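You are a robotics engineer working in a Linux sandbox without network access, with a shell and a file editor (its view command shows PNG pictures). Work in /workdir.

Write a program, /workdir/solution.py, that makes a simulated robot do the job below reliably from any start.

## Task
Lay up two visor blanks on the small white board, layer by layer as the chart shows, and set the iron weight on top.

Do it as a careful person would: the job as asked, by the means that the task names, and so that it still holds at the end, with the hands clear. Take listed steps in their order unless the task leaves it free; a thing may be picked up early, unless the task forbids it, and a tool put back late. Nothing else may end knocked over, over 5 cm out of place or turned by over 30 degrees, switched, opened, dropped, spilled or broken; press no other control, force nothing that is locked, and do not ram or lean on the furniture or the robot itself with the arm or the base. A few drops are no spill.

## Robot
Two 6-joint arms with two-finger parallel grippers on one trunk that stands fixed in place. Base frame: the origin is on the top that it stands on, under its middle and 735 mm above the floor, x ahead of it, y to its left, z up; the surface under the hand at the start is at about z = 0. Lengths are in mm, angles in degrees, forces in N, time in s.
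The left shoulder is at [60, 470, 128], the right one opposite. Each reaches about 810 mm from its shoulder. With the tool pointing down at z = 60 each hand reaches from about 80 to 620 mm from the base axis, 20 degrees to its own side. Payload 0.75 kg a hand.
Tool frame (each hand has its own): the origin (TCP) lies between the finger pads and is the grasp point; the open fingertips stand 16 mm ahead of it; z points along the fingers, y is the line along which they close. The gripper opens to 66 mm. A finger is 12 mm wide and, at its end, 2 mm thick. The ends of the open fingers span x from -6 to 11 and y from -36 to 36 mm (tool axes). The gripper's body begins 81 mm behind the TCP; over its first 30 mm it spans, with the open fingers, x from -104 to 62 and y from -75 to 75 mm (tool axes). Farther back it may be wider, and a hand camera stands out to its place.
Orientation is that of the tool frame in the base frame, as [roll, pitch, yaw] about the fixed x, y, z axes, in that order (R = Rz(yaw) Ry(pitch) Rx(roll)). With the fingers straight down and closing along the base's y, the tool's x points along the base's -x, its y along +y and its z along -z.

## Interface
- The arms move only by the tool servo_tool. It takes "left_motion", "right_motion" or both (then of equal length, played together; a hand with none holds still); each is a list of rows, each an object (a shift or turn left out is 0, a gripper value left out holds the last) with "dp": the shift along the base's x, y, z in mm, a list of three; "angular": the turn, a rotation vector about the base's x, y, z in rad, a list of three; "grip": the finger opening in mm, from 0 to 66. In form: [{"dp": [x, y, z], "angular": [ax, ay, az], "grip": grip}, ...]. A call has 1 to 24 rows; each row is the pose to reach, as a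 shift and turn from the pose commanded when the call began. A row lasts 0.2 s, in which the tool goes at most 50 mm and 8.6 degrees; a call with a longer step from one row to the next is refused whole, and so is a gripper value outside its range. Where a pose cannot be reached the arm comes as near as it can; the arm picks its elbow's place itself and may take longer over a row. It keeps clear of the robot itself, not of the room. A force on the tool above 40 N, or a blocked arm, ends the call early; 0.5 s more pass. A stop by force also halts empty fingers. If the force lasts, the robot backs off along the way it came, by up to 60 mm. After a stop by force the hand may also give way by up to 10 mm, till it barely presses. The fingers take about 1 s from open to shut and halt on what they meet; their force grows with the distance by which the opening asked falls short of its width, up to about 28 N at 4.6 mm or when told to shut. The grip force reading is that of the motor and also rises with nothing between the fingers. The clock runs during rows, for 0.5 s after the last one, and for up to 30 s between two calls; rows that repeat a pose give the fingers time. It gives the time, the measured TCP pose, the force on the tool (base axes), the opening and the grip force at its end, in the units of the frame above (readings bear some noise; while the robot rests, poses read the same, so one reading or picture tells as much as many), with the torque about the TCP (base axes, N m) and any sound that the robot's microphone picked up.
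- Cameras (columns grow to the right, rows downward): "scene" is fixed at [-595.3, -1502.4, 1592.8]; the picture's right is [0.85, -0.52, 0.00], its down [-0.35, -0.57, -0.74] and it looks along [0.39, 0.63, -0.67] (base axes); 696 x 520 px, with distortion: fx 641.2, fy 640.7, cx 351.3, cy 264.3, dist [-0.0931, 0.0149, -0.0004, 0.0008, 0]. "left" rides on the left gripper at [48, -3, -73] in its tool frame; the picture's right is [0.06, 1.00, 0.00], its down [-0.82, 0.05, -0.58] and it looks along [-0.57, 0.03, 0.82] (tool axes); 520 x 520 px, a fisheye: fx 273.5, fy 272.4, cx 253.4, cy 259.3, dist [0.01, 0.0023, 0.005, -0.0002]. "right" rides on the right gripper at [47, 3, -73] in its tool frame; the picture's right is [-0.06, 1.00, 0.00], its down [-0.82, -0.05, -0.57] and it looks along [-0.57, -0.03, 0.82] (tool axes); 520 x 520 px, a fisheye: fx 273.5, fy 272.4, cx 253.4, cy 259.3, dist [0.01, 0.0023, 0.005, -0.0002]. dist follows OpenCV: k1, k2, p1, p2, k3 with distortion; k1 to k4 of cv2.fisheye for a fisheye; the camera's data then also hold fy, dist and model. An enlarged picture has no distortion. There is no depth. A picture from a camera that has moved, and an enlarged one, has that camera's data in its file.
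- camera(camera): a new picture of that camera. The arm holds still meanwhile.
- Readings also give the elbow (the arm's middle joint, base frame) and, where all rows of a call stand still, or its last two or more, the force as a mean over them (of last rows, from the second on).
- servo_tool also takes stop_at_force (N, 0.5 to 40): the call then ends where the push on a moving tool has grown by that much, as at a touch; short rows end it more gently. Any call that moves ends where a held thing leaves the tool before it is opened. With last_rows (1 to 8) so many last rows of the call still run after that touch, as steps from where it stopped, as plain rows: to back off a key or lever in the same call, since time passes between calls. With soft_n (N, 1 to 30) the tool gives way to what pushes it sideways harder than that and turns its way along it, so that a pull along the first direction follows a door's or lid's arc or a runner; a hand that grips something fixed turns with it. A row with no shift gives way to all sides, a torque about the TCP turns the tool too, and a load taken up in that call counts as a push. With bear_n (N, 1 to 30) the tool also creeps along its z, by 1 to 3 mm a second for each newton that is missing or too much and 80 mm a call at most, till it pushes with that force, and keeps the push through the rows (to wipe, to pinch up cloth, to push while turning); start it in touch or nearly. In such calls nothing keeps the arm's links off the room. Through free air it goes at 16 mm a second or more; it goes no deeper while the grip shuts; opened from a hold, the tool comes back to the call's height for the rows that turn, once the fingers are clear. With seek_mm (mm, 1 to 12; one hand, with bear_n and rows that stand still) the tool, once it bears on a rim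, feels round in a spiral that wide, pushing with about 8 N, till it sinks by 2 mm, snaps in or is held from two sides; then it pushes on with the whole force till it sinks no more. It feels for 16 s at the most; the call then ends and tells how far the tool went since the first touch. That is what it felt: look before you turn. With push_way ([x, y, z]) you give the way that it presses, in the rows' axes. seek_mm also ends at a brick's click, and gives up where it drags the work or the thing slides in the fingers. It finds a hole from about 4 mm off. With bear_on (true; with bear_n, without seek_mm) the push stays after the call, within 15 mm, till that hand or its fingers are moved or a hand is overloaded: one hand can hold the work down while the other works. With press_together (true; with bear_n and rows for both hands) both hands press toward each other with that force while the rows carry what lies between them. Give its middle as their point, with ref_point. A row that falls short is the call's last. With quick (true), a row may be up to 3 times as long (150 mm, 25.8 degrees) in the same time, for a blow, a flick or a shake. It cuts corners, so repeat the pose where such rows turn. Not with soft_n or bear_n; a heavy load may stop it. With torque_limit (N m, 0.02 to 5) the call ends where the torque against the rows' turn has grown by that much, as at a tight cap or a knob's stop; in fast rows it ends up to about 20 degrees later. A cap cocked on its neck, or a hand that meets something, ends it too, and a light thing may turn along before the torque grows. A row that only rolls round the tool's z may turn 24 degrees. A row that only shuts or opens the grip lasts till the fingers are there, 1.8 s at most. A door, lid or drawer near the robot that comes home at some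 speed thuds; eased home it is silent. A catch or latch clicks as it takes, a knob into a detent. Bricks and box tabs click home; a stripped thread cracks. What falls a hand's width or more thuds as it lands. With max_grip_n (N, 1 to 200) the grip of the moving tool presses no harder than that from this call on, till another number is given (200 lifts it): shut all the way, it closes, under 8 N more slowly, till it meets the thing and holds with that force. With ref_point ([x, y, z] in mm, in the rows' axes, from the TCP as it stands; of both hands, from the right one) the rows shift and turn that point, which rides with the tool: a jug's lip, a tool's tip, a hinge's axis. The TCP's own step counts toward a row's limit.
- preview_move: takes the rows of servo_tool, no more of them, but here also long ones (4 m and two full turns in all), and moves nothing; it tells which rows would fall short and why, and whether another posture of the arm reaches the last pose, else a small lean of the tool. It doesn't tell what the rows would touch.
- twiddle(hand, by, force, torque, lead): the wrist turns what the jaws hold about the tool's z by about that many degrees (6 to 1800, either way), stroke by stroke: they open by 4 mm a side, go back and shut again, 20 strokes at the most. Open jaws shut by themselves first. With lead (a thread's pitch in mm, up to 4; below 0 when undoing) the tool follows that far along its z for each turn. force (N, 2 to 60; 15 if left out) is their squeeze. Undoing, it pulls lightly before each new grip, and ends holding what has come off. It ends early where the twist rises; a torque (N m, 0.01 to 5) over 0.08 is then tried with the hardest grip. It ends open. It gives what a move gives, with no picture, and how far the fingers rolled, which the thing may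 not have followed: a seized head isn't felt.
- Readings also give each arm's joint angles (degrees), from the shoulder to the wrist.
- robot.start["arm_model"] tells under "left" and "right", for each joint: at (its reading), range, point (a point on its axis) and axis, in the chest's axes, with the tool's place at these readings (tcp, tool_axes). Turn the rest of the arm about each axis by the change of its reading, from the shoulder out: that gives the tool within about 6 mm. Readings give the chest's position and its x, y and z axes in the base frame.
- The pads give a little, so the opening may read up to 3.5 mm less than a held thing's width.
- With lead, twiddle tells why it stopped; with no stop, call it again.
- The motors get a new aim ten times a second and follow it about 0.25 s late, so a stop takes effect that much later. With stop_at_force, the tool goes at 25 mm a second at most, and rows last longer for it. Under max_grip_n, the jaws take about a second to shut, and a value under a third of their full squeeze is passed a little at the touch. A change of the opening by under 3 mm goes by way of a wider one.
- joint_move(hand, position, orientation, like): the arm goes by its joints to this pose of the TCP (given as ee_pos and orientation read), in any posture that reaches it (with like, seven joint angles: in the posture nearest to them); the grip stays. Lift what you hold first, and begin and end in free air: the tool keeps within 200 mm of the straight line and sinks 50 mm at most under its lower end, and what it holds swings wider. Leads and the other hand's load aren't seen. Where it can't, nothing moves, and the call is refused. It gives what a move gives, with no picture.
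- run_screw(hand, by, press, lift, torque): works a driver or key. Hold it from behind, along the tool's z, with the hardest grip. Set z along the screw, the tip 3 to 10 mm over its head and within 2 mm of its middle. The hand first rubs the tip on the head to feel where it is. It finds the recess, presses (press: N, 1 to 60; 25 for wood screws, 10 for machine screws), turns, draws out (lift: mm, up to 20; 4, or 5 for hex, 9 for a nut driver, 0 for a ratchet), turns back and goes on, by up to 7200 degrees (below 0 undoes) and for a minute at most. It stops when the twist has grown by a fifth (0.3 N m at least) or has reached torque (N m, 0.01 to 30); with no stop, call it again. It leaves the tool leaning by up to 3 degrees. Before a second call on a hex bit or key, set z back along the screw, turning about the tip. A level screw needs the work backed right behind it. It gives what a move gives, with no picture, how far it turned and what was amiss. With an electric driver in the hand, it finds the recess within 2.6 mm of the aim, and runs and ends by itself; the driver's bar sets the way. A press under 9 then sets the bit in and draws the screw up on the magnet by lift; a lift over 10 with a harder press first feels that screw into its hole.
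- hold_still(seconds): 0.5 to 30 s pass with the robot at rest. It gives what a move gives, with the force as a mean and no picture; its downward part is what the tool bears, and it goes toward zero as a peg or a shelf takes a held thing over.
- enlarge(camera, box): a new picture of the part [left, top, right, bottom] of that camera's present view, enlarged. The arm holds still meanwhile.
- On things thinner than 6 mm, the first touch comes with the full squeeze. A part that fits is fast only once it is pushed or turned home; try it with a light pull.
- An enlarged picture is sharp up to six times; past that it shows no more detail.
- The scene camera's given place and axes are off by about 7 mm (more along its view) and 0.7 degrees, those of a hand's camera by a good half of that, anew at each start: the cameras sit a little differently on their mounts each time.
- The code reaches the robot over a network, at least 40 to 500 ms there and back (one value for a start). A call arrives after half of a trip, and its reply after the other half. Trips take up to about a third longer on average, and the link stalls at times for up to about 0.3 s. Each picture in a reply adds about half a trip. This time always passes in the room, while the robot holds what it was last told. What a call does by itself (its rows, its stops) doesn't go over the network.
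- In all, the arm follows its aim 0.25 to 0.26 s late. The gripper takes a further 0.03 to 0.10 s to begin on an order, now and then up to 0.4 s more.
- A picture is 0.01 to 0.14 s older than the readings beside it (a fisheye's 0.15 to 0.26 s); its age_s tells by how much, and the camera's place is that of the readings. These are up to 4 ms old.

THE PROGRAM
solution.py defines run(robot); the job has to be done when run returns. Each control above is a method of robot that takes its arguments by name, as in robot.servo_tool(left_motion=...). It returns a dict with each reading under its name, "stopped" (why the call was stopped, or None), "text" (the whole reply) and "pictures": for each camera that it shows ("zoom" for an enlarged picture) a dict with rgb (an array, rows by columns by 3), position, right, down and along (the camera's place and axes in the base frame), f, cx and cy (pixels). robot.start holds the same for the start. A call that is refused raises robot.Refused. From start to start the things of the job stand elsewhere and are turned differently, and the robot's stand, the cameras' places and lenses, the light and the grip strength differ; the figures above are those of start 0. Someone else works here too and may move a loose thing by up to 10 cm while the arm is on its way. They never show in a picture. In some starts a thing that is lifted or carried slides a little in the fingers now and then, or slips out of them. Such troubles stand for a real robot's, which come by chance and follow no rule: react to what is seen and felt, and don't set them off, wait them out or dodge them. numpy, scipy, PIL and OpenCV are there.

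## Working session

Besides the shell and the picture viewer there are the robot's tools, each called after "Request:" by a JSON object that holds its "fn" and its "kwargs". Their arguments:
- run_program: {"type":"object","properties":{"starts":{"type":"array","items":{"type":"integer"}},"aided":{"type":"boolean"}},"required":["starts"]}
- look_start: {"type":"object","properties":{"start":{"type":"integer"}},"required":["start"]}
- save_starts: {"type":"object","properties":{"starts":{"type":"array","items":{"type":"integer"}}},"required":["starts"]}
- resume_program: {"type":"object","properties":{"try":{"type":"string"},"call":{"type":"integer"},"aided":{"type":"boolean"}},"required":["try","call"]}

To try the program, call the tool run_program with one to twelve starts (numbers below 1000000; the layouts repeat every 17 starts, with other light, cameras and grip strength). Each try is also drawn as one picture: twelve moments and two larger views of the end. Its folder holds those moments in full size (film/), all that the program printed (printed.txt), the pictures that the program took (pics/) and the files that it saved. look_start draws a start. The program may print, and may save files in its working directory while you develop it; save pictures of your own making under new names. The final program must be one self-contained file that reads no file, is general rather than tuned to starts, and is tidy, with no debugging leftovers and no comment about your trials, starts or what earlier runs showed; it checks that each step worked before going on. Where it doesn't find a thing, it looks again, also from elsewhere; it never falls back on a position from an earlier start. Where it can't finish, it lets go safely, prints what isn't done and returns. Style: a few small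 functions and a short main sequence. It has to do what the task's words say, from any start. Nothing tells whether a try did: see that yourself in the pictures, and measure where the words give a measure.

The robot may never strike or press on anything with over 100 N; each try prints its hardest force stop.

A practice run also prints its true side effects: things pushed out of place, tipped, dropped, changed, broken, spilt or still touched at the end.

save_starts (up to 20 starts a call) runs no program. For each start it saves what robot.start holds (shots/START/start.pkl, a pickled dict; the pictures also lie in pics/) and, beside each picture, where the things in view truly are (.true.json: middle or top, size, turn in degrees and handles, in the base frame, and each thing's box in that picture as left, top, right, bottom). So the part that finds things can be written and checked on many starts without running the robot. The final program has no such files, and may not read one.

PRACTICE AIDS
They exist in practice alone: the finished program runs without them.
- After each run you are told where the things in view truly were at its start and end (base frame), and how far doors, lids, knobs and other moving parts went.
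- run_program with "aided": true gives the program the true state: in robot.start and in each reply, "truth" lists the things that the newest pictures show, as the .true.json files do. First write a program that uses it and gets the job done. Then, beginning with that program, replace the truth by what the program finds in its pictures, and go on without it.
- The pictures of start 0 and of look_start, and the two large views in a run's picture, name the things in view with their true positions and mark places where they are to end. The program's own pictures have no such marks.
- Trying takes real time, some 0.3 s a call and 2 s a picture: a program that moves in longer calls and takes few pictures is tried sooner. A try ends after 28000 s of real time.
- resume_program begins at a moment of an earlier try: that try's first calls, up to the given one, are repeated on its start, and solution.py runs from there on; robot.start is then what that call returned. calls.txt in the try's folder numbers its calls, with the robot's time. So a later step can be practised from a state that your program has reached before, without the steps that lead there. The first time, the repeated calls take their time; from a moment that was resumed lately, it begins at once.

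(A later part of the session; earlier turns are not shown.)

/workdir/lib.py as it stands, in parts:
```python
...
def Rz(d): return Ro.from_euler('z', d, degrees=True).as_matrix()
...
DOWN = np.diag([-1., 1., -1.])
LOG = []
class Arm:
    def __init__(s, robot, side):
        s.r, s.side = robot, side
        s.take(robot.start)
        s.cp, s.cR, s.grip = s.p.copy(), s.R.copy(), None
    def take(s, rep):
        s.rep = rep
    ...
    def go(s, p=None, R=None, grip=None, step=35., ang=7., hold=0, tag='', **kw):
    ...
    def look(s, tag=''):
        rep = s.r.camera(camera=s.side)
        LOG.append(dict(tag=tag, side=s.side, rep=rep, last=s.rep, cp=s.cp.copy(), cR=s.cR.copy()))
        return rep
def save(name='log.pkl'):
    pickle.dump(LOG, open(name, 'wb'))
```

Request:
{"fn": "run_program", "kwargs": {"starts": [2], "aided": true}}

```text
start 2: the program ran to its end; ended at 17 s after 19 calls; force stops 0; side effects: none; picture: runs/004_start2/film.png
truly, at the start (base frame, mm): sheath piece middle [255.0, 245.0, 7.0], its own corners [[305.0, 176.0, 12.0], [305.0, 315.0, 12.0], [207.0, 316.0, 1.0], [206.0, 174.0, 1.0]], 100% lying open; sheath piece middle [255.0, 415.0, 7.0], its own corners [[305.0, 345.0, 12.0], [304.0, 485.0, 12.0], [205.0, 485.0, 1.0], [204.0, 344.0, 1.0]], 100% lying open; sheath piece middle [395.0, 245.0, 7.0], its own corners [[445.0, 174.0, 12.0], [443.0, 314.0, 12.0], [346.0, 314.0, 1.0], [346.0, 175.0, 1.0]], 100% lying open; sheath piece middle [395.0, 415.0, 7.0], its own corners [[445.0, 345.0, 12.0], [444.0, 484.0, 12.0], [344.0, 486.0, 1.0], [344.0, 345.0, 1.0]], 100% lying open; fibre pad middle [430.0, 110.0, 7.0]; fibre pad middle [430.0, 15.0, 7.0]; fibre pad middle [430.0, -80.0, 7.0];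 fibre pad middle [405.0, -176.0, 7.0]; blue parting plate middle [119.0, -181.0, 11.0], turned 138.0 degrees; red press plate middle [425.0, -345.0, 13.0], turned 92.0 degrees; iron weight middle [213.0, -343.0, 23.0], turned -71.0 degrees; small white board middle [275.0, 40.0, 8.0], turned -90.0 degrees; layer chart middle [581.0, 53.0, 133.0], turned -89.0 degrees
truly, at the end (base frame, mm): sheath piece middle [255.0, 245.0, 7.0], its own corners [[305.0, 176.0, 12.0], [305.0, 315.0, 12.0], [207.0, 316.0, 1.0], [206.0, 174.0, 1.0]], 100% lying open; sheath piece middle [255.0, 415.0, 7.0], its own corners [[305.0, 345.0, 12.0], [304.0, 485.0, 12.0], [205.0, 485.0, 1.0], [204.0, 344.0, 1.0]], 100% lying open; sheath piece middle [395.0, 245.0, 7.0], its own corners [[445.0, 174.0, 12.0], [443.0, 314.0, 12.0], [346.0, 314.0, 1.0], [346.0, 175.0, 1.0]], 100% lying open; sheath piece middle [395.0, 415.0, 7.0], its own corners [[445.0, 345.0, 12.0], [444.0, 484.0, 12.0], [344.0, 486.0, 1.0], [344.0, 345.0, 1.0]], 100% lying open; fibre pad middle [430.0, 110.0, 7.0]; fibre pad middle [430.0, 15.0, 7.0]; fibre pad middle [430.0, -80.0, 7.0]; fibre pad middle [405.0, -176.0, 7.0]; blue parting plate middle [119.0, -181.0, 11.0], turned 138.0 degrees; red press plate middle [425.0, -345.0, 13.0], turned 92.0 degrees; iron weight middle [213.0, -343.0, 23.0], turned -71.0 degrees; small white board middle [275.0, 40.0, 8.0], turned -90.0 degrees; layer chart middle [581.0, 53.0, 133.0], turned -89.0 degrees
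dth: 65.9
left_grip_force: 0.0
left_joint angles: [49.7, 4.1, 0.0, 77.7, 0.0, 98.9, 49.6]
left_elbow: [112.1, 408.0, 423.0]
right_ee_pos: [298.8, -197.6, 198.3]
right_orientation: [-179.5, -0.9, 179.8]
right_wrist_force: [5.7, 7.2, 2.2]
right_moment: [-0.24, 0.1, 0.0]
right_grip_width: 65.9
right_grip_force: 0.0
right_joint angles: [48.6, 1.4, 0.0, 94.0, 0.3, 85.6, 48.7]
right_elbow: [104.1, -420.1, 426.2]
right joints allow a turn about the tool's z of: [120.0, -220.0]
chest position: [0.1, 0.0, 128.0]
chest axes: [[1.0, 0.0, 0.0], [0.0, 1.0, 0.0], [0.0, 0.0, 1.0]]
dict_keys(['stopped', 'text', 't', 'left_ee_pos', 'left_orientation', 'left_wrist_force', 'left_moment', 'left_grip_width', 'left_grip_force', 'left_joint angles', 'left_elbow', 'right_ee_pos', 'right_orientation', 'right_wrist_force', 'right_moment', 'right_grip_width', 'right_grip_force', 'right_joint angles', 'right_elbow', "right joints allow a turn about the tool's z of", 'chest position', 'chest axes', 'truth', 'pictures'])
taken
dict_keys(['stopped', 'text', 'taken', 'truth', 'pictures'])
 right t 3.5 cmd [ 180. -200.  120.] read [ 180.9 -201.8  121.8] dR [-0.4  0.4 -0.2] F [3.1 9.2 0.8] w 65.9 gf 0.1 q [ 65.5  -7.9   0.  119.8   0.3  68.6  65.6] stop None []
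 right t 5.2 cmd [ 220. -343.  120.] read [ 219.1 -342.6  126.9] dR [0.6 0.1 0.1] F [ 6.3  5.5 -0.4] w 65.9 gf 0.0 q [ 38.1 -26.6   0.  135.3   0.6  71.   37.8] stop None []
 right t 7.2 cmd [ 425. -345.  120.] read [ 420.6 -348.1  123.6] dR [ 0.8  0.2 -0. ] F [-8.4 -2.5 -2.6] w 65.9 gf 0.1 q [ 18.2   7.    0.  101.5   0.9  71.5  17.9] stop None []
 right t 8.9 cmd [ 405. -176.   80.] read [ 400.2 -183.    85.4] dR [ 0.6  0.5 -0.1] F [-8.2 -7.2 -0.7] w 65.9 gf 0.0 q [39.8 20.9  0.  88.9  0.8 70.2 39.6] stop None []
{'position': array([ 353.8, -180.5,  157.9]), 'right': array([0.1, 1. , 0. ]), 'down': array([ 0.8, -0.1,  0.6]), 'along': array([ 0.6, -0. , -0.8]), 'f': 408.0, 'cx': 243.9, 'cy': 411.6, 'age_s': 0.203} (520, 520, 3)
 right t 11.6 cmd [ 405. -176.   80.] read [ 401.2 -180.9   84.8] dR [ 0.6  0.1 -0.2] F [-1.5 -2.2  1.3] w 0.0 gf 20.7 q [40.  21.2  0.  88.6  0.6 70.  40. ] stop None []
 left t 13.5 cmd [300. 245. 100.] read [299.2 244.4 102.1] dR [ 0.3  0.2 -0.1] F [ 4.4 -4.1  1.7] w 65.9 gf 0.0 q [ 43.3  -0.3   0.  115.2  -0.1  65.5  43.2] stop None []
 left t 16.9 cmd [300. 245.  60.] read [299.5 245.6  66.3] dR [ 0.6 -0.5 -0.5] F [ 1.6 -1.2  4. ] w 65.9 gf 0.1 q [ 43.6   2.7   0.  119.3  -0.9  58.  133.5] stop None []
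```

```bash
cd /workdir; ls -R runs/004_start2 | head -70; cat runs/004_start2/calls.txt; head -c 3000 runs/004_start2/printed.txt
```

```text
runs/004_start2:
calls.txt
film
film.png
log.pkl
pics
printed.txt
solution.py

runs/004_start2/film:
00_0s.png
01_0s.png
02_5s.png
03_5s.png
04_12s.png
05_12s.png
06_17s.png
07_17s.png
08_17s.png
09_17s.png
10_17s.png
11_17s.png

runs/004_start2/pics:
000_left.json
000_left.png
000_right.json
000_right.png
000_scene.json
000_scene.png
001_zoom.json
001_zoom.png
003_right.json
003_right.png
005_right.json
005_right.png
008_right.json
008_right.png
010_right.json
010_right.png
012_right.json
012_right.png
013_zoom.json
013_zoom.png
016_right.json
016_right.png
018_left.json
018_left.png
021_left.json
021_left.png
022_scene.json
022_scene.png
1 0.1 s enlarge
2 1.7 s servo_tool
3 1.8 s camera
4 3.5 s servo_tool
5 3.6 s camera
6 5.2 s servo_tool
7 5.3 s camera
8 7.2 s servo_tool
9 7.2 s camera
10 8.9 s servo_tool
11 9.0 s camera
12 9.1 s enlarge
13 11.6 s servo_tool
14 11.6 s camera
15 13.5 s servo_tool
16 13.6 s camera
17 16.9 s servo_tool
18 17.0 s camera
19 17.1 s camera
/workdir/runs/004_start2 ['Refused', 'start']
3.19 times; it has an f, cx and cy of its own
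{'position': array([ -112.6, -1182.9,   569.9]), 'right': array([ 0.9, -0.3,  0. ]), 'down': array([-0.1, -0.3, -0.9]), 'along': array([ 0.3,  0.9, -0.4]), 'f': 2042.7, 'cx': 320.0, 'cy': 658.3, 'age_s': 0.074} (517, 696, 3)
 right t 1.7 cmd [ 300. -200.  200.] read [ 298.8 -197.6  198.3] dR [-0.5  0.9 -0.2] F [5.7 7.2 2.2] w 65.9 gf 0.0 q [48.6  1.4  0.  94.   0.3 85.6 48.7] stop None []
t: 1.7
left_ee_pos: [302.9, 184.1, 266.7]
left_orientation: [179.5, -0.4, -180.0]
left_wrist_force: [0.3, 0.0, -0.6]
left_moment: [-0.03, 0.02, 0.0]
left_grip_width: 65.9
left_grip_force: 0.0
left_joint angles: [49.7, 4.1, 0.0, 77.7, 0.0, 98.9, 49.6]
left_elbow: [112.1, 408.0, 423.0]
right_ee_pos: [298.8, -197.6, 198.3]
right_orientation: [-179.5, -0.9, 179.8]
right_wrist_force: [5.7, 7.2, 2.2]
right_moment: [-0.24, 0.1, 0.0]
right_grip_width: 65.9
right_grip_force: 0.0
right_joint angles: [48.6, 1.4, 0.0, 94.0, 0.3, 85.6, 48.7]
right_elbow: [104.1, -420.1, 426.2]
right joints allow a turn about the tool's z of: [120.0, -220.0]
chest position: [0.1, 0.0, 128.0]
chest axes: [[1.0, 0.0, 0.0], [0.0, 1.0, 0.0], [0.0, 0.0, 1.0]]
dict_keys(['stopped', 'text', 't', 'left_ee_pos', 'left_orientation', 'left_wrist_force', 'left_moment', 'left_grip_width', 'left_grip_force', 'left_joint angles', 'left_elbow', 'right_ee_pos', 'right_orientation', 'right_wrist_force', 'right_moment', 'right_grip_width', 'right_grip_force', 'right_joint angles', 'right_elbow', "right joints allow a turn about the tool's z of", 'chest position', 'chest axes', 'truth', 'pictures'])
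taken
dict_keys(['stopped', 'text', 'taken', 'truth', 'pictures'])
 right t 3.5 cmd [ 180. -200.  120.] read [ 180.9 -201.8  121.8] dR [-0.4  0.4 -0.2] F [3.1 9.2 0.8] w 65.9 gf 0.1 q [ 65.5  -7.9   0.  119.8   0.3  68.6  65.6] stop None []
 right t 5.2 cmd [ 220. -343.  120.] read [ 219.1 -342.6  126.9] dR [0.6 0.1 0.1] F [ 6.3  5.5 -0.4] w 65.9 gf 0.0 q [ 38.1 -26.6   0.  135.3   0.6  71.   37.8] stop None []
 right t 7.2 cmd [ 425. -345.  120.] read [ 420.6 -348.1  123.6] dR [ 0.8  0.2 -0. ] F [-8.4 -2.5 -2.6] w 65.9 gf 0.1 q [ 18.2   7.    0.  101.5   0.9  71.5  17.9] stop None []
 right t 8.9 cmd [ 405. -176.   80.] read [ 400.2 -183.    85.4] dR [ 0.6  0.5 -0.1] F [-8.2 -7.2 -0.7] w 65.9 gf 0.0 q [39.8 20.9  0.  88.9  0.8 70.2 39.6] stop None []
{'position': array([ 353.8, -180.5,  157.9]), 'right': array([0.1, 1. , 0. ]), 'down': array([ 0.8, -0.1,  0.6]), 'along': array([ 0.6, -0. , -0.8]), 'f': 408.0, 'cx': 243.9, 'cy': 411.6, 'age_s': 0.203} (520, 520, 3)
 right t 11.6 cmd [ 405. -176.   80.] read [ 401.2 -180.9   84.8] dR [ 0.6  0.1 -0.2] F [-1.5 -2.2  1.3] w 0.0 gf 20.7 q [40.  21.2  0.  88.6  0.6 70.  40. ] stop None []
 left t 13.5 cmd [300. 245. 100.] read [299.2 244.4 102.1] dR [ 0.3  0.2 -0.1] F [ 4.4 -4.1  1.7] w 65.9 gf 0.0 q [ 43.3  -0.3   0.  115.2  -0.1  65.5  43.2] stop None []
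 left t 16.9 cmd [300. 245
```

```bash
cd /workdir; cat > mont.py <<'EOF'
import sys, cv2, numpy as np, glob, os
def mont(files, out, cols=3, size=520):
    ims=[]
    for f in files:
        i=cv2.imread(f); s=size/max(i.shape[:2]); i=cv2.resize(i,None,fx=s,fy=s,interpolation=cv2.INTER_AREA)
        c=np.zeros((size,size,3),np.uint8); c[:i.shape[0],:i.shape[1]]=i[:size,:size]
        cv2.putText(c,os.path.basename(f)[:-4],(5,size-8),0,0.55,(0,255,255),1); ims.append(c)
    while len(ims)%cols: ims.append(np.zeros_like(ims[0]))
    cv2.imwrite(out,np.vstack([np.hstack(ims[r:r+cols]) for r in range(0,len(ims),cols)]))
if __name__=='__main__':
    cols=int(os.environ.get('C',3)); size=int(os.environ.get('S',520))
    mont(sys.argv[1:],'/workdir/view/m.png',cols,size)
EOF
cd runs/004_start2/pics; C=4 S=450 python3 /workdir/mont.py 001*.png 00[3-9]*.png 01*.png 02*.png
```

```text
(no output)
```

View /workdir/view/m.png

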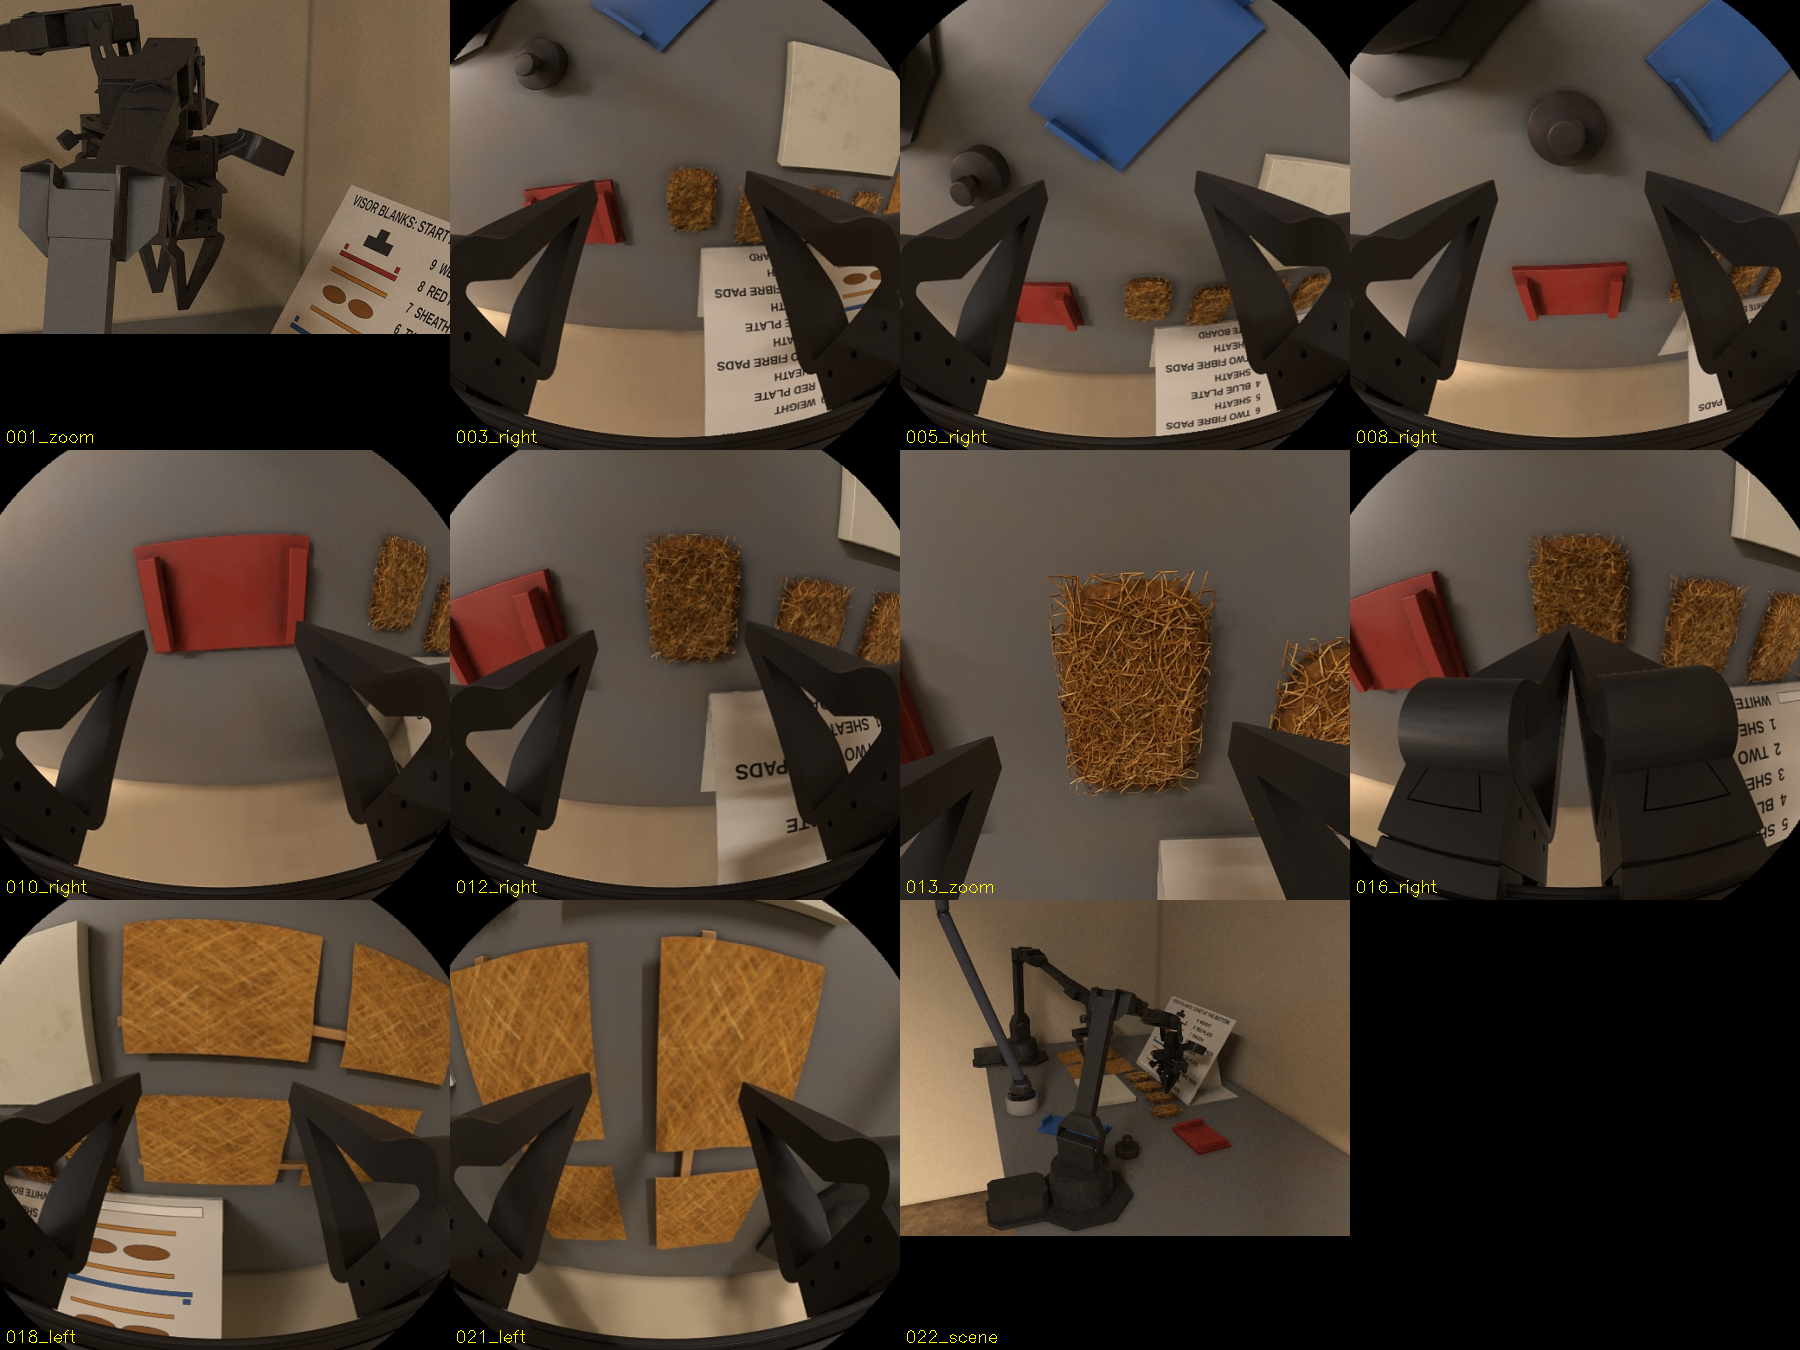

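```bash
cd /workdir; cat >> lib.py <<'EOF'
def show_truth(rep, name='sheath'):
    for t in rep.get('truth', []):
        if name in t['name']: print('   TRUTH', t['name'], t['centre'], t.get('own_corners', t.get('corners', t.get('yaw'))), t.get('top_z'), t.get('lies_open', t.get('tilt')))
def proj(P, cam):
    P = np.atleast_2d(np.asarray(P, float)) - cam['position']
    x, y, z = P @ cam['right'], P @ cam['down'], P @ cam['along']
    k = cam.get('dist', np.zeros(5))
    if cam.get('model') == 'fisheye':
        r = np.hypot(x, y) + 1e-9; t = np.arctan2(r, z)
        s = t * (1 + k[0] * t**2 + k[1] * t**4 + k[2] * t**6 + k[3] * t**8) / r
        a, b = x * s, y * s
    else:
        a, b = x / z, y / z; r2 = a * a + b * b; s = 1 + k[0] * r2 + k[1] * r2**2
        a, b = a * s, b * s
    return np.c_[cam['f'] * a + cam['cx'], cam.get('fy', cam['f']) * b + cam['cy']]
def zoom_at(robot, cam, P, half=60, name='sheath'):
    u, v = proj(P, cam)[0]
    rep = robot.enlarge(camera='scene', box=[int(u - half), int(v - half * .75), int(u + half), int(v + half * .75)])
    if name: show_truth(rep, name)
    return rep
EOF
cat > exp.py <<'EOF'
def run(robot):
    cam = robot.start['pictures']['scene']
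    L, R = Arm(robot, 'left'), Arm(robot, 'right')
    for (x, y), Rt, w in [((245, 295), DOWN, 40), ((385, 295), Rz(-90) @ DOWN, 30)]:
        L.go([x, y, 100], Rt, grip=w)
        L.go([x, y, 45]); L.look()
        L.go([x, y, 0], step=4, stop_at_force=5, tag='touch')
        zoom_at(robot, cam, [x, y, 20])
        L.go(hold=6, bear_n=4, tag='bear')
        L.go(grip=0, hold=6, bear_n=4, tag='close'); L.look()
        zoom_at(robot, cam, [x, y, 20])
        L.cp = L.p.copy()
        L.go([x, y, 110], step=10); L.look()
        zoom_at(robot, cam, [x, y, 50])
        L.go([x, y, 35], step=10); L.go(grip=50, hold=4); L.go([x, y, 110]); L.look()
        zoom_at(robot, cam, [x, y, 20])
    save()
EOF
cat lib.py exp.py > solution.py
```

```text
(no output)
```

Request:
{"fn": "run_program", "kwargs": {"starts": [8], "aided": true}}

```text
start 8: the program ran to its end; ended at 49 s after 34 calls; force stops 0; side effects: none; picture: runs/005_start8/film.png
truly, at the start (base frame, mm): sheath piece middle [255.0, 295.0, 7.0], its own corners [[305.0, 226.0, 12.0], [305.0, 365.0, 12.0], [207.0, 366.0, 1.0], [206.0, 224.0, 1.0]], 100% lying open; sheath piece middle [255.0, 465.0, 7.0], its own corners [[305.0, 395.0, 12.0], [304.0, 535.0, 12.0], [205.0, 535.0, 1.0], [204.0, 394.0, 1.0]], 100% lying open; sheath piece middle [395.0, 295.0, 7.0], its own corners [[445.0, 224.0, 12.0], [443.0, 365.0, 12.0], [346.0, 365.0, 1.0], [346.0, 225.0, 1.0]], 100% lying open; sheath piece middle [394.0, 465.0, 7.0], its own corners [[445.0, 395.0, 12.0], [444.0, 535.0, 12.0], [344.0, 536.0, 1.0], [344.0, 395.0, 1.0]], 100% lying open; fibre pad middle [430.0, 160.0, 7.0]; fibre pad middle [430.0, 65.0, 7.0]; fibre pad middle [430.0, -30.0, 7.0]; fibre pad middle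 [405.0, -126.0, 7.0]; blue parting plate middle [148.0, -146.0, 11.0], turned -72.0 degrees; red press plate middle [467.0, -332.0, 13.0], turned -107.0 degrees; iron weight middle [197.0, -320.0, 23.0], turned 147.0 degrees; small white board middle [245.0, 98.0, 8.0], turned -92.0 degrees; layer chart middle [592.0, 62.0, 133.0], turned -92.0 degrees
truly, at the end (base frame, mm): sheath piece middle [251.0, 281.0, 6.0], its own corners [[295.0, 208.0, 11.0], [307.0, 346.0, 13.0], [209.0, 356.0, 1.0], [196.0, 214.0, 1.0]], 100% lying open; sheath piece middle [255.0, 465.0, 7.0], its own corners [[305.0, 395.0, 12.0], [304.0, 535.0, 12.0], [205.0, 535.0, 1.0], [204.0, 394.0, 1.0]], 100% lying open; sheath piece middle [395.0, 297.0, 7.0], its own corners [[445.0, 226.0, 13.0], [444.0, 366.0, 13.0], [347.0, 367.0, 1.0], [346.0, 228.0, 1.0]], 100% lying open; sheath piece middle [394.0, 465.0, 7.0], its own corners [[445.0, 395.0, 12.0], [444.0, 535.0, 12.0], [344.0, 536.0, 1.0], [344.0, 395.0, 1.0]], 100% lying open; fibre pad middle [430.0, 160.0, 7.0]; fibre pad middle [430.0, 65.0, 7.0]; fibre pad middle [430.0, -30.0, 7.0]; fibre pad middle [405.0, -126.0, 7.0]; blue parting plate middle [148.0, -146.0, 11.0], turned -72.0 degrees; red press plate middle [467.0, -332.0, 13.0], turned -107.0 degrees; iron weight middle [197.0, -320.0, 23.0], turned 147.0 degrees; small white board middle [245.0, 98.0, 8.0], turned -92.0 degrees; layer chart middle [592.0, 62.0, 133.0], turned -92.0 degrees
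 t 40.0 cmd [386.  294.4  18.4] read [388.1 293.   18.4] dR [-0.4 -0.7  0.2] F [-2.4  0.5  7.5] w 1.1 gf 1.5 q [ 28.   14.8   0.  113.2   0.7  51.3 -62.1] stop None []
   TRUTH sheath piece [251.0, 281.0, 6.0] [[295.0, 208.0, 11.0], [307.0, 346.0, 13.0], [209.0, 356.0, 1.0], [196.0, 214.0, 1.0]] 13.0 1.0
   TRUTH sheath piece [255.0, 465.0, 7.0] [[305.0, 395.0, 12.0], [304.0, 535.0, 12.0], [205.0, 535.0, 1.0], [204.0, 394.0, 1.0]] 12.0 1.0
   TRUTH sheath piece [400.0, 294.0, 7.0] [[448.0, 223.0, 20.0], [446.0, 363.0, 20.0], [351.0, 362.0, 1.0], [351.0, 225.0, 1.0]] 21.0 1.0
   TRUTH sheath piece [394.0, 465.0, 7.0] [[445.0, 395.0, 12.0], [444.0, 535.0, 12.0], [344.0, 536.0, 1.0], [344.0, 395.0, 1.0]] 12.0 1.0
 left t 42.8 cmd [385. 295. 110.] read [381.5 296.4  93.6] dR [0.7 1.4 0.1] F [ 0.6 -0.5 -6.4] w 0.4 gf 0.0 q [ 28.    7.5   0.  107.    0.7  67.2 -62.1] stop None []
   TRUTH sheath piece [251.0, 281.0, 6.0] [[295.0, 208.0, 11.0], [307.0, 346.0, 13.0], [209.0, 356.0, 1.0], [196.0, 214.0, 1.0]] 13.0 1.0
   TRUTH sheath piece [255.0, 465.0, 7.0] [[305.0, 395.0, 12.0], [304.0, 535.0, 12.0], [205.0, 535.0, 1.0], [204.0, 394.0, 1.0]] 12.0 1.0
   TRUTH sheath piece [395.0, 297.0, 7.0] [[445.0, 226.0, 13.0], [444.0, 366.0, 13.0], [347.0, 367.0, 1.0], [346.0, 228.0, 1.0]] 13.0 1.0
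   TRUTH sheath piece [394.0, 465.0, 7.0] [[445.0, 395.0, 12.0], [444.0, 535.0, 12.0], [344.0, 536.0, 1.0], [344.0, 395.0, 1.0]] 12.0 1.0
 left t 45.2 cmd [385. 295.  35.] read [385.6 294.5  35. ] dR [-0.4 -0.7  0.2] F [ 1.3 -0.9  3.6] w 0.4 gf 0.1 q [ 28.   12.4   0.  112.9   0.7  54.  -62.1] stop None []
 left t 47.8 cmd [385. 295.  35.] read [385.4 294.5  34.3] dR [-0.4 -0.6  0.2] F [-0.6 -0.7  0.3] w 50.0 gf 0.1 q [ 28.   12.5   0.  112.9   0.9  54.  -62.2] stop None []
 left t 49.0 cmd [385. 295. 110.] read [382.  296.9  93.4] dR [0.7 1.4 0.1] F [-0.7  0.6 -5.7] w 50.0 gf 0.0 q [ 27.9   7.6   0.  106.9   0.7  67.2 -62. ] stop None []
   TRUTH sheath piece [251.0, 281.0, 6.0] [[295.0, 208.0, 11.0], [307.0, 346.0, 13.0], [209.0, 356.0, 1.0], [196.0, 214.0, 1.0]] 13.0 1.0
   TRUTH sheath piece [255.0, 465.0, 7.0] [[305.0, 395.0, 12.0], [304.0, 535.0, 12.0], [205.0, 535.0, 1.0], [204.0, 394.0, 1.0]] 12.0 1.0
   TRUTH sheath piece [395.0, 297.0, 7.0] [[445.0, 226.0, 13.0], [444.0, 366.0, 13.0], [347.0, 367.0, 1.0], [346.0, 228.0, 1.0]] 13.0 1.0
   TRUTH sheath piece [394.0, 465.0, 7.0] [[445.0, 395.0, 12.0], [444.0, 535.0, 12.0], [344.0, 536.0, 1.0], [344.0, 395.0, 1.0]] 12.0 1.0
```

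```bash
cd /workdir; grep -v TRUTH runs/005_start8/printed.txt | cut -c1-200; grep "TRUTH sheath piece \[2.., 2" runs/005_start8/printed.txt;  grep -E "TRUTH sheath piece \[2[0-9.]+, 2" runs/005_start8/printed.txt | head -4; cd runs/005_start8/pics; C=4 S=400 python3 /workdir/mont.py $(ls *.png | grep -v ^000)
```

```text
 left t 2.0 cmd [245. 295. 100.] read [244.5 296.6 101.2] dR [ 0.3  0.3 -0.1] F [ 5.  -4.6  0.9] w 40.0 gf 0.1 q [ 43.2 -13.9   0.  130.2   0.   64.2  43. ] stop None []
 left t 3.0 cmd [245. 295.  45.] read [243.7 295.8  51.3] dR [-0.6 -0.6 -0. ] F [1.3 0.8 3.9] w 40.0 gf 0.1 q [ 43.4  -8.9   0.  136.4   0.   51.7  43.4] stop None []
touch left t 5.9 cmd [245. 295.   0.] read [245.  294.6  18.6] dR [-0.8 -0.8 -0. ] F [-2.4  0.7  1.6] w 40.0 gf 0.0 q [ 43.5  -3.8   0.  139.    0.   43.7  43.4] stop stopped in row 11 (left hand): th
bear left t 8.0 cmd [245.  294.6  18.6] read [245.6 293.9  18.7] dR [-0.2 -0.3 -0. ] F [-2.6  2.7  9.1] w 40.0 gf 0.8 q [ 43.5  -3.8   0.  139.    0.   43.3  43.4] stop None []
close left t 14.8 cmd [245.  294.6  18.6] read [246.1 293.6  18.4] dR [-0.3 -0.5 -0. ] F [-0.4 -0.4  7.5] w 0.0 gf 1.0 q [ 43.5  -3.8   0.  139.    0.   43.1  43.4] stop None []
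 left t 17.5 cmd [245. 295. 110.] read [242.6 297.8  99.7] dR [1.1 0.9 0.1] F [ 0.1 -0.3 -6.6] w 0.0 gf 0.1 q [ 43.4 -14.3   0.  130.8  -0.1  63.8  43.5] stop None []
 left t 19.9 cmd [245. 295.  35.] read [245.9 294.2  35.6] dR [-0.2 -0.4 -0. ] F [ 1.2 -0.2  4.6] w 0.0 gf 0.0 q [ 43.5  -6.7   0.  137.8   0.   47.3  43.4] stop None []
 left t 22.9 cmd [245. 295.  35.] read [245.8 294.2  35.5] dR [-0.2 -0.3 -0. ] F [-1.5  1.8 -1.1] w 50.3 gf 0.1 q [ 43.5  -6.6   0.  137.8   0.   47.3  43.4] stop None []
 left t 24.1 cmd [245. 295. 110.] read [242.5 297.8  99.4] dR [1.  0.9 0.1] F [ 1.1  0.  -5.7] w 50.3 gf 0.0 q [ 43.4 -14.4   0.  131.   -0.1  63.6  43.5] stop None []
 left t 27.6 cmd [385. 295. 100.] read [380.8 296.1  95.3] dR [-0.1  1.1  0.3] F [-8.3  4.4 -1. ] w 30.3 gf 0.1 q [ 28.1   6.9   0.  107.5   0.6  66.6 -61.9] stop None []
 left t 28.6 cmd [385. 295.  45.] read [384.7 294.5  45. ] dR [-0.3  0.7  0.3] F [ 1.4 -1.1  4. ] w 30.3 gf 0.0 q [ 28.1  11.9   0.  111.4   0.7  57.2 -62.1] stop None []
touch left t 31.2 cmd [385. 295.   0.] read [386.  294.4  18.4] dR [-0.5  0.4  0.2] F [-1.2  0.3  4.3] w 30.3 gf 0.1 q [ 28.   14.8   0.  113.2   0.8  52.2 -62.3] stop stopped in row 10 (left hand): t
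bear left t 33.3 cmd [386.  294.4  18.4] read [386.9 293.4  18.4] dR [-0.3 -0.3  0.1] F [-3.   2.   8.6] w 30.3 gf 0.1 q [ 28.   14.8   0.  113.2   0.9  51.8 -62.3] stop None []
close left t 40.0 cmd [386.  294.4  18.4] read [388.1 293.   18.4] dR [-0.4 -0.7  0.2] F [-2.4  0.5  7.5] w 1.1 gf 1.5 q [ 28.   14.8   0.  113.2   0.7  51.3 -62.1] stop None []
 left t 42.8 cmd [385. 295. 110.] read [381.5 296.4  93.6] dR [0.7 1.4 0.1] F [ 0.6 -0.5 -6.4] w 0.4 gf 0.0 q [ 28.    7.5   0.  107.    0.7  67.2 -62.1] stop None []
 left t 45.2 cmd [385. 295.  35.] read [385.6 294.5  35. ] dR [-0.4 -0.7  0.2] F [ 1.3 -0.9  3.6] w 0.4 gf 0.1 q [ 28.   12.4   0.  112.9   0.7  54.  -62.1] stop None []
 left t 47.8 cmd [385. 295.  35.] read [385.4 294.5  34.3] dR [-0.4 -0.6  0.2] F [-0.6 -0.7  0.3] w 50.0 gf 0.1 q [ 28.   12.5   0.  112.9   0.9  54.  -62.2] stop None []
 left t 49.0 cmd [385. 295. 110.] read [382.  296.9  93.4] dR [0.7 1.4 0.1] F [-0.7  0.6 -5.7] w 50.0 gf 0.0 q [ 27.9   7.6   0.  106.9   0.7  67.2 -62. ] stop None []
   TRUTH sheath piece [255.0, 295.0, 6.0] [[303.0, 226.0, 18.0], [303.0, 364.0, 18.0], [207.0, 366.0, 1.0], [206.0, 224.0, 1.0]] 19.0 1.0
   TRUTH sheath piece [255.0, 277.0, 7.0] [[302.0, 207.0, 17.0], [305.0, 346.0, 18.0], [209.0, 348.0, 1.0], [203.0, 210.0, 1.0]] 19.0 1.0
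   TRUTH sheath piece [251.0, 281.0, 6.0] [[295.0, 208.0, 11.0], [307.0, 346.0, 13.0], [209.0, 356.0, 1.0], [196.0, 214.0, 1.0]] 13.0 1.0
   TRUTH sheath piece [251.0, 281.0, 6.0] [[295.0, 208.0, 11.0], [307.0, 346.0, 13.0], [209.0, 356.0, 1.0], [196.0, 214.0, 1.0]] 13.0 1.0
```

View /workdir/view/m.png

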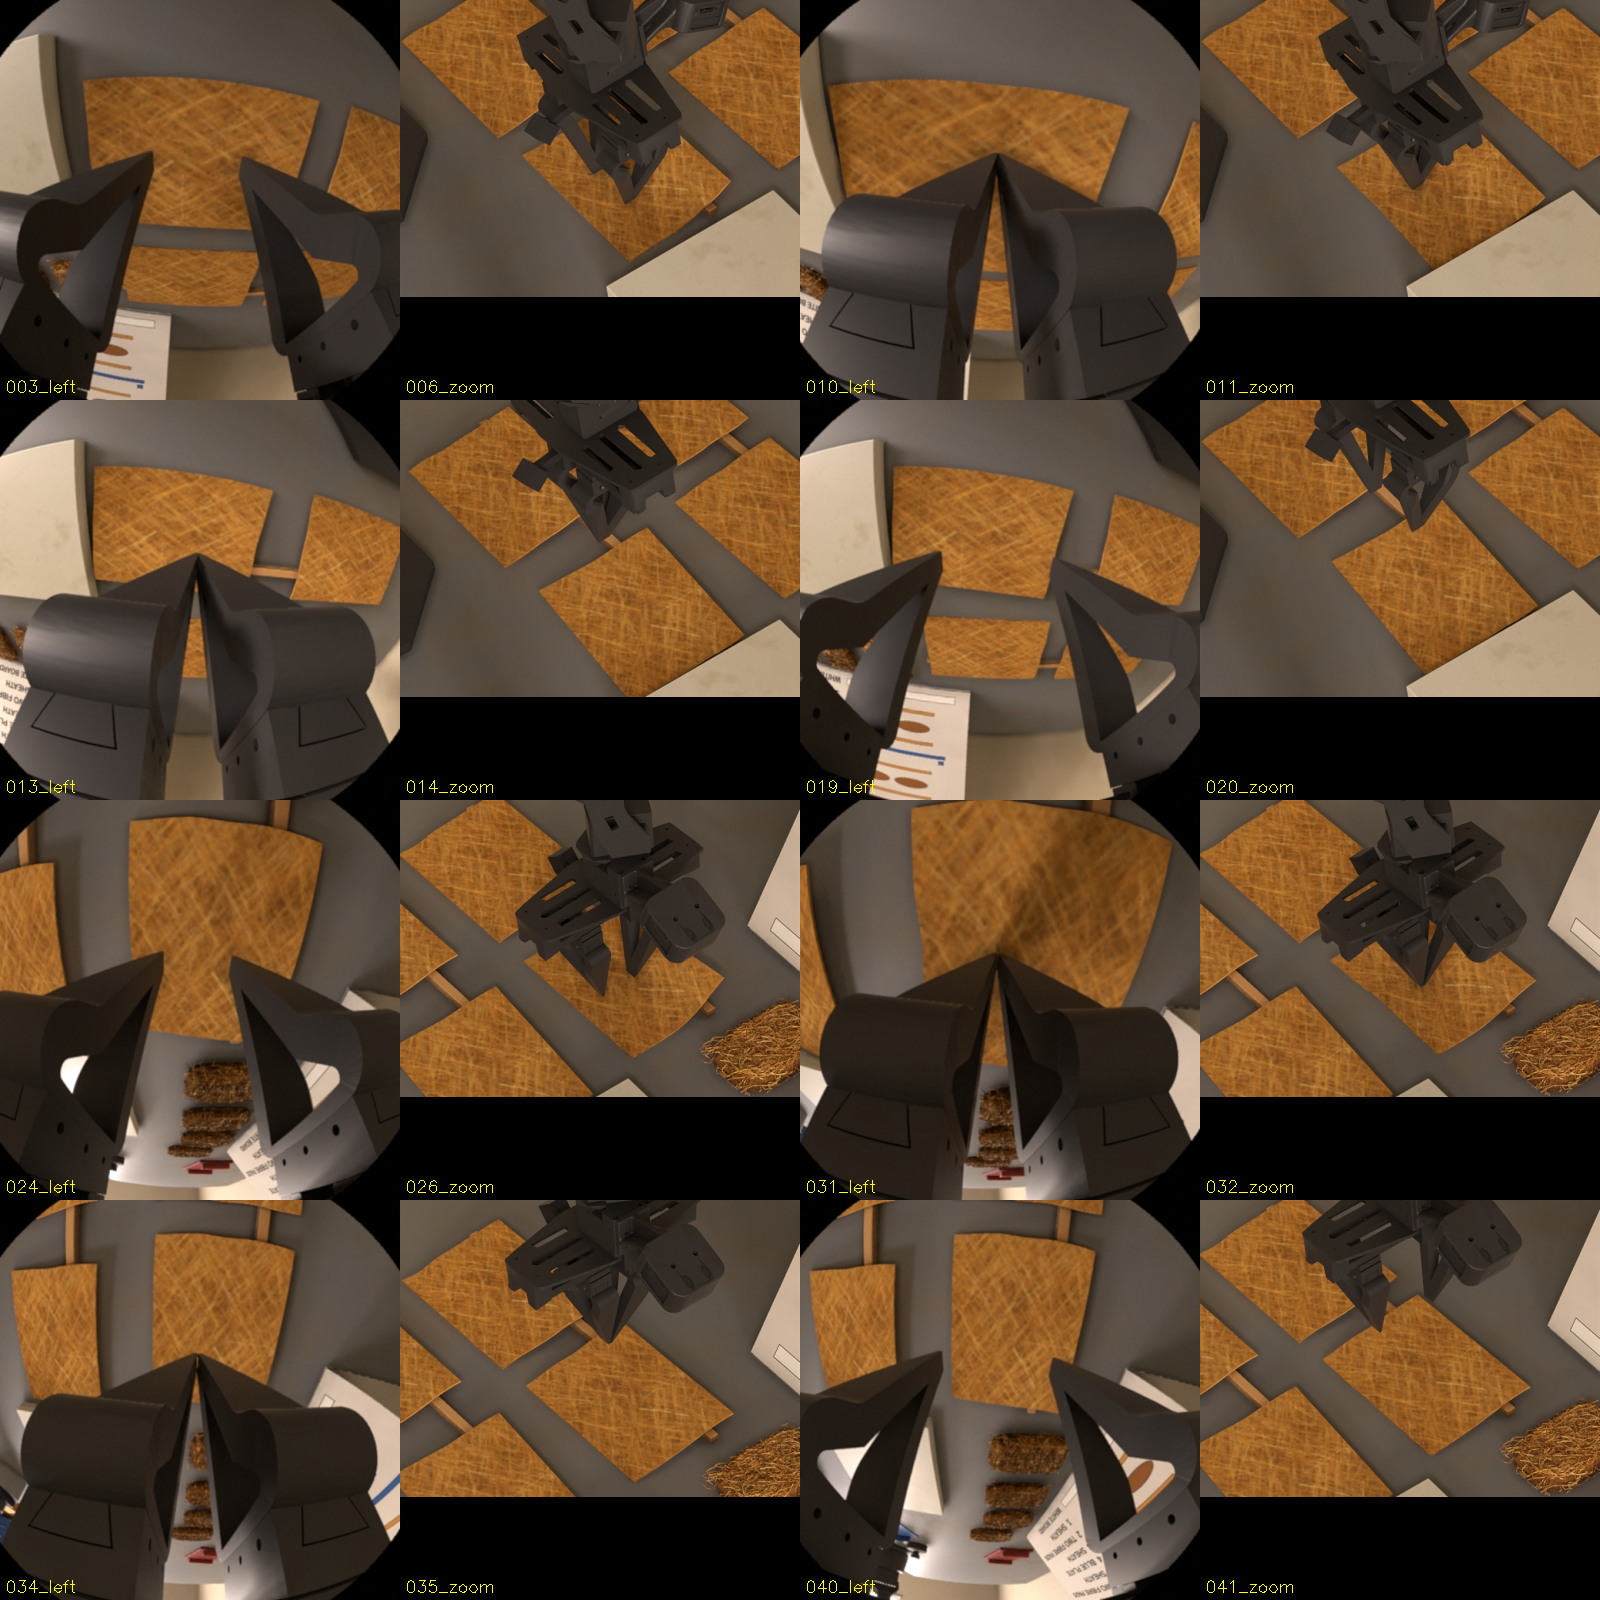

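```bash
cd /workdir; python3 - <<'EOF'
s=open('lib.py').read()
s=s.replace("LOG = []\n","LOG = []\n_out = []\ndef print(*a):\n    if not _out: _out.append(open('dev.txt', 'w'))\n    _out[0].write(' '.join(str(x) for x in a) + '\\n'); _out[0].flush()\n")
s+='''
def tilted(az, el, side=1):
    """fingers point along azimuth az, el degrees below level, closing in that upright plane"""
    a, e = np.radians(az), np.radians(el)
    z = np.array([np.cos(a) * np.cos(e), np.sin(a) * np.cos(e), -np.sin(e)])
    x = side * np.array([-np.sin(a), np.cos(a), 0])
    return np.c_[x, np.cross(z, x), z]
'''
open('lib.py','w').write(s)
EOF
cat > exp.py <<'EOF'
def run(robot):
    L, R = Arm(robot, 'left'), Arm(robot, 'right')
    T = {t['name']: np.array(t['centre']) for t in robot.start['truth'][::-1]}
    b, s = T['small white board'], T['sheath piece']
    rng = np.random.default_rng(1)
    R.go([300, -300, 220], DOWN); R.look()
    for p, yaw in [((300, s[1], 200), 0), ((330, s[1] + 120, 120), 0), ((330, s[1] + 120, 170), 0), ((400, s[1] + 150, 100), 40), ((250, s[1] + 50, 100), -90), ((300, s[1], 80), -140), ((300, s[1], 130), 60),
                   ((b[0], b[1], 150), 0), ((b[0], b[1], 100), -45), ((b[0], b[1], 150), -100), ((b[0] + 60, b[1], 150), 30)]:
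        L.go(p, Rz(yaw) @ DOWN); L.look()
    L.go([300, s[1], 150], Rz(-20) @ DOWN); L.look()
    for p, az, el in [((300, s[1] + 50, 110), -90, 70), ((300, s[1] + 50, 80), -90, 45), ((400, s[1] + 60, 70), -90, 45), ((b[0], b[1] + 70, 100), -90, 35), ((b[0] + 30, b[1] + 60, 100), -135, 45), ((310, s[1] + 30, 80), -180, 50), ((310, s[1] + 170, 80), -180, 50)]:
        L.go(p, tilted(az, el, -1)); L.look()
    L.go([300, 420, 200], tilted(-180, 90, -1)); L.go([300, 420, 200], DOWN); L.look()
    bl, rd, w = T['blue parting plate'], T['red press plate'], T['iron weight']
    for p, yaw in [((bl[0] + 40, bl[1], 170), 0), ((bl[0] + 40, bl[1], 100), 45), ((bl[0] + 40, bl[1], 140), 100), ((w[0] + 30, w[1], 120), 30), ((w[0] + 30, w[1], 90), -30), ((rd[0], rd[1], 130), 0), ((rd[0], rd[1], 70), -45), ((rd[0], rd[1], 100), 70),
                   ((380, b[1] - 150, 130), 0), ((b[0], b[1], 150), 0), ((b[0], b[1], 100), 45), ((b[0], b[1], 150), 110), ((b[0] + 60, b[1], 150), -30), ((b[0], b[1] - 100, 220), 30)]:
        R.go(p, Rz(yaw) @ DOWN); R.look()
    LOG.append(dict(tag='start', rep=robot.start))
    save()
EOF
cat lib.py exp.py > solution.py
```

```text
(no output)
```

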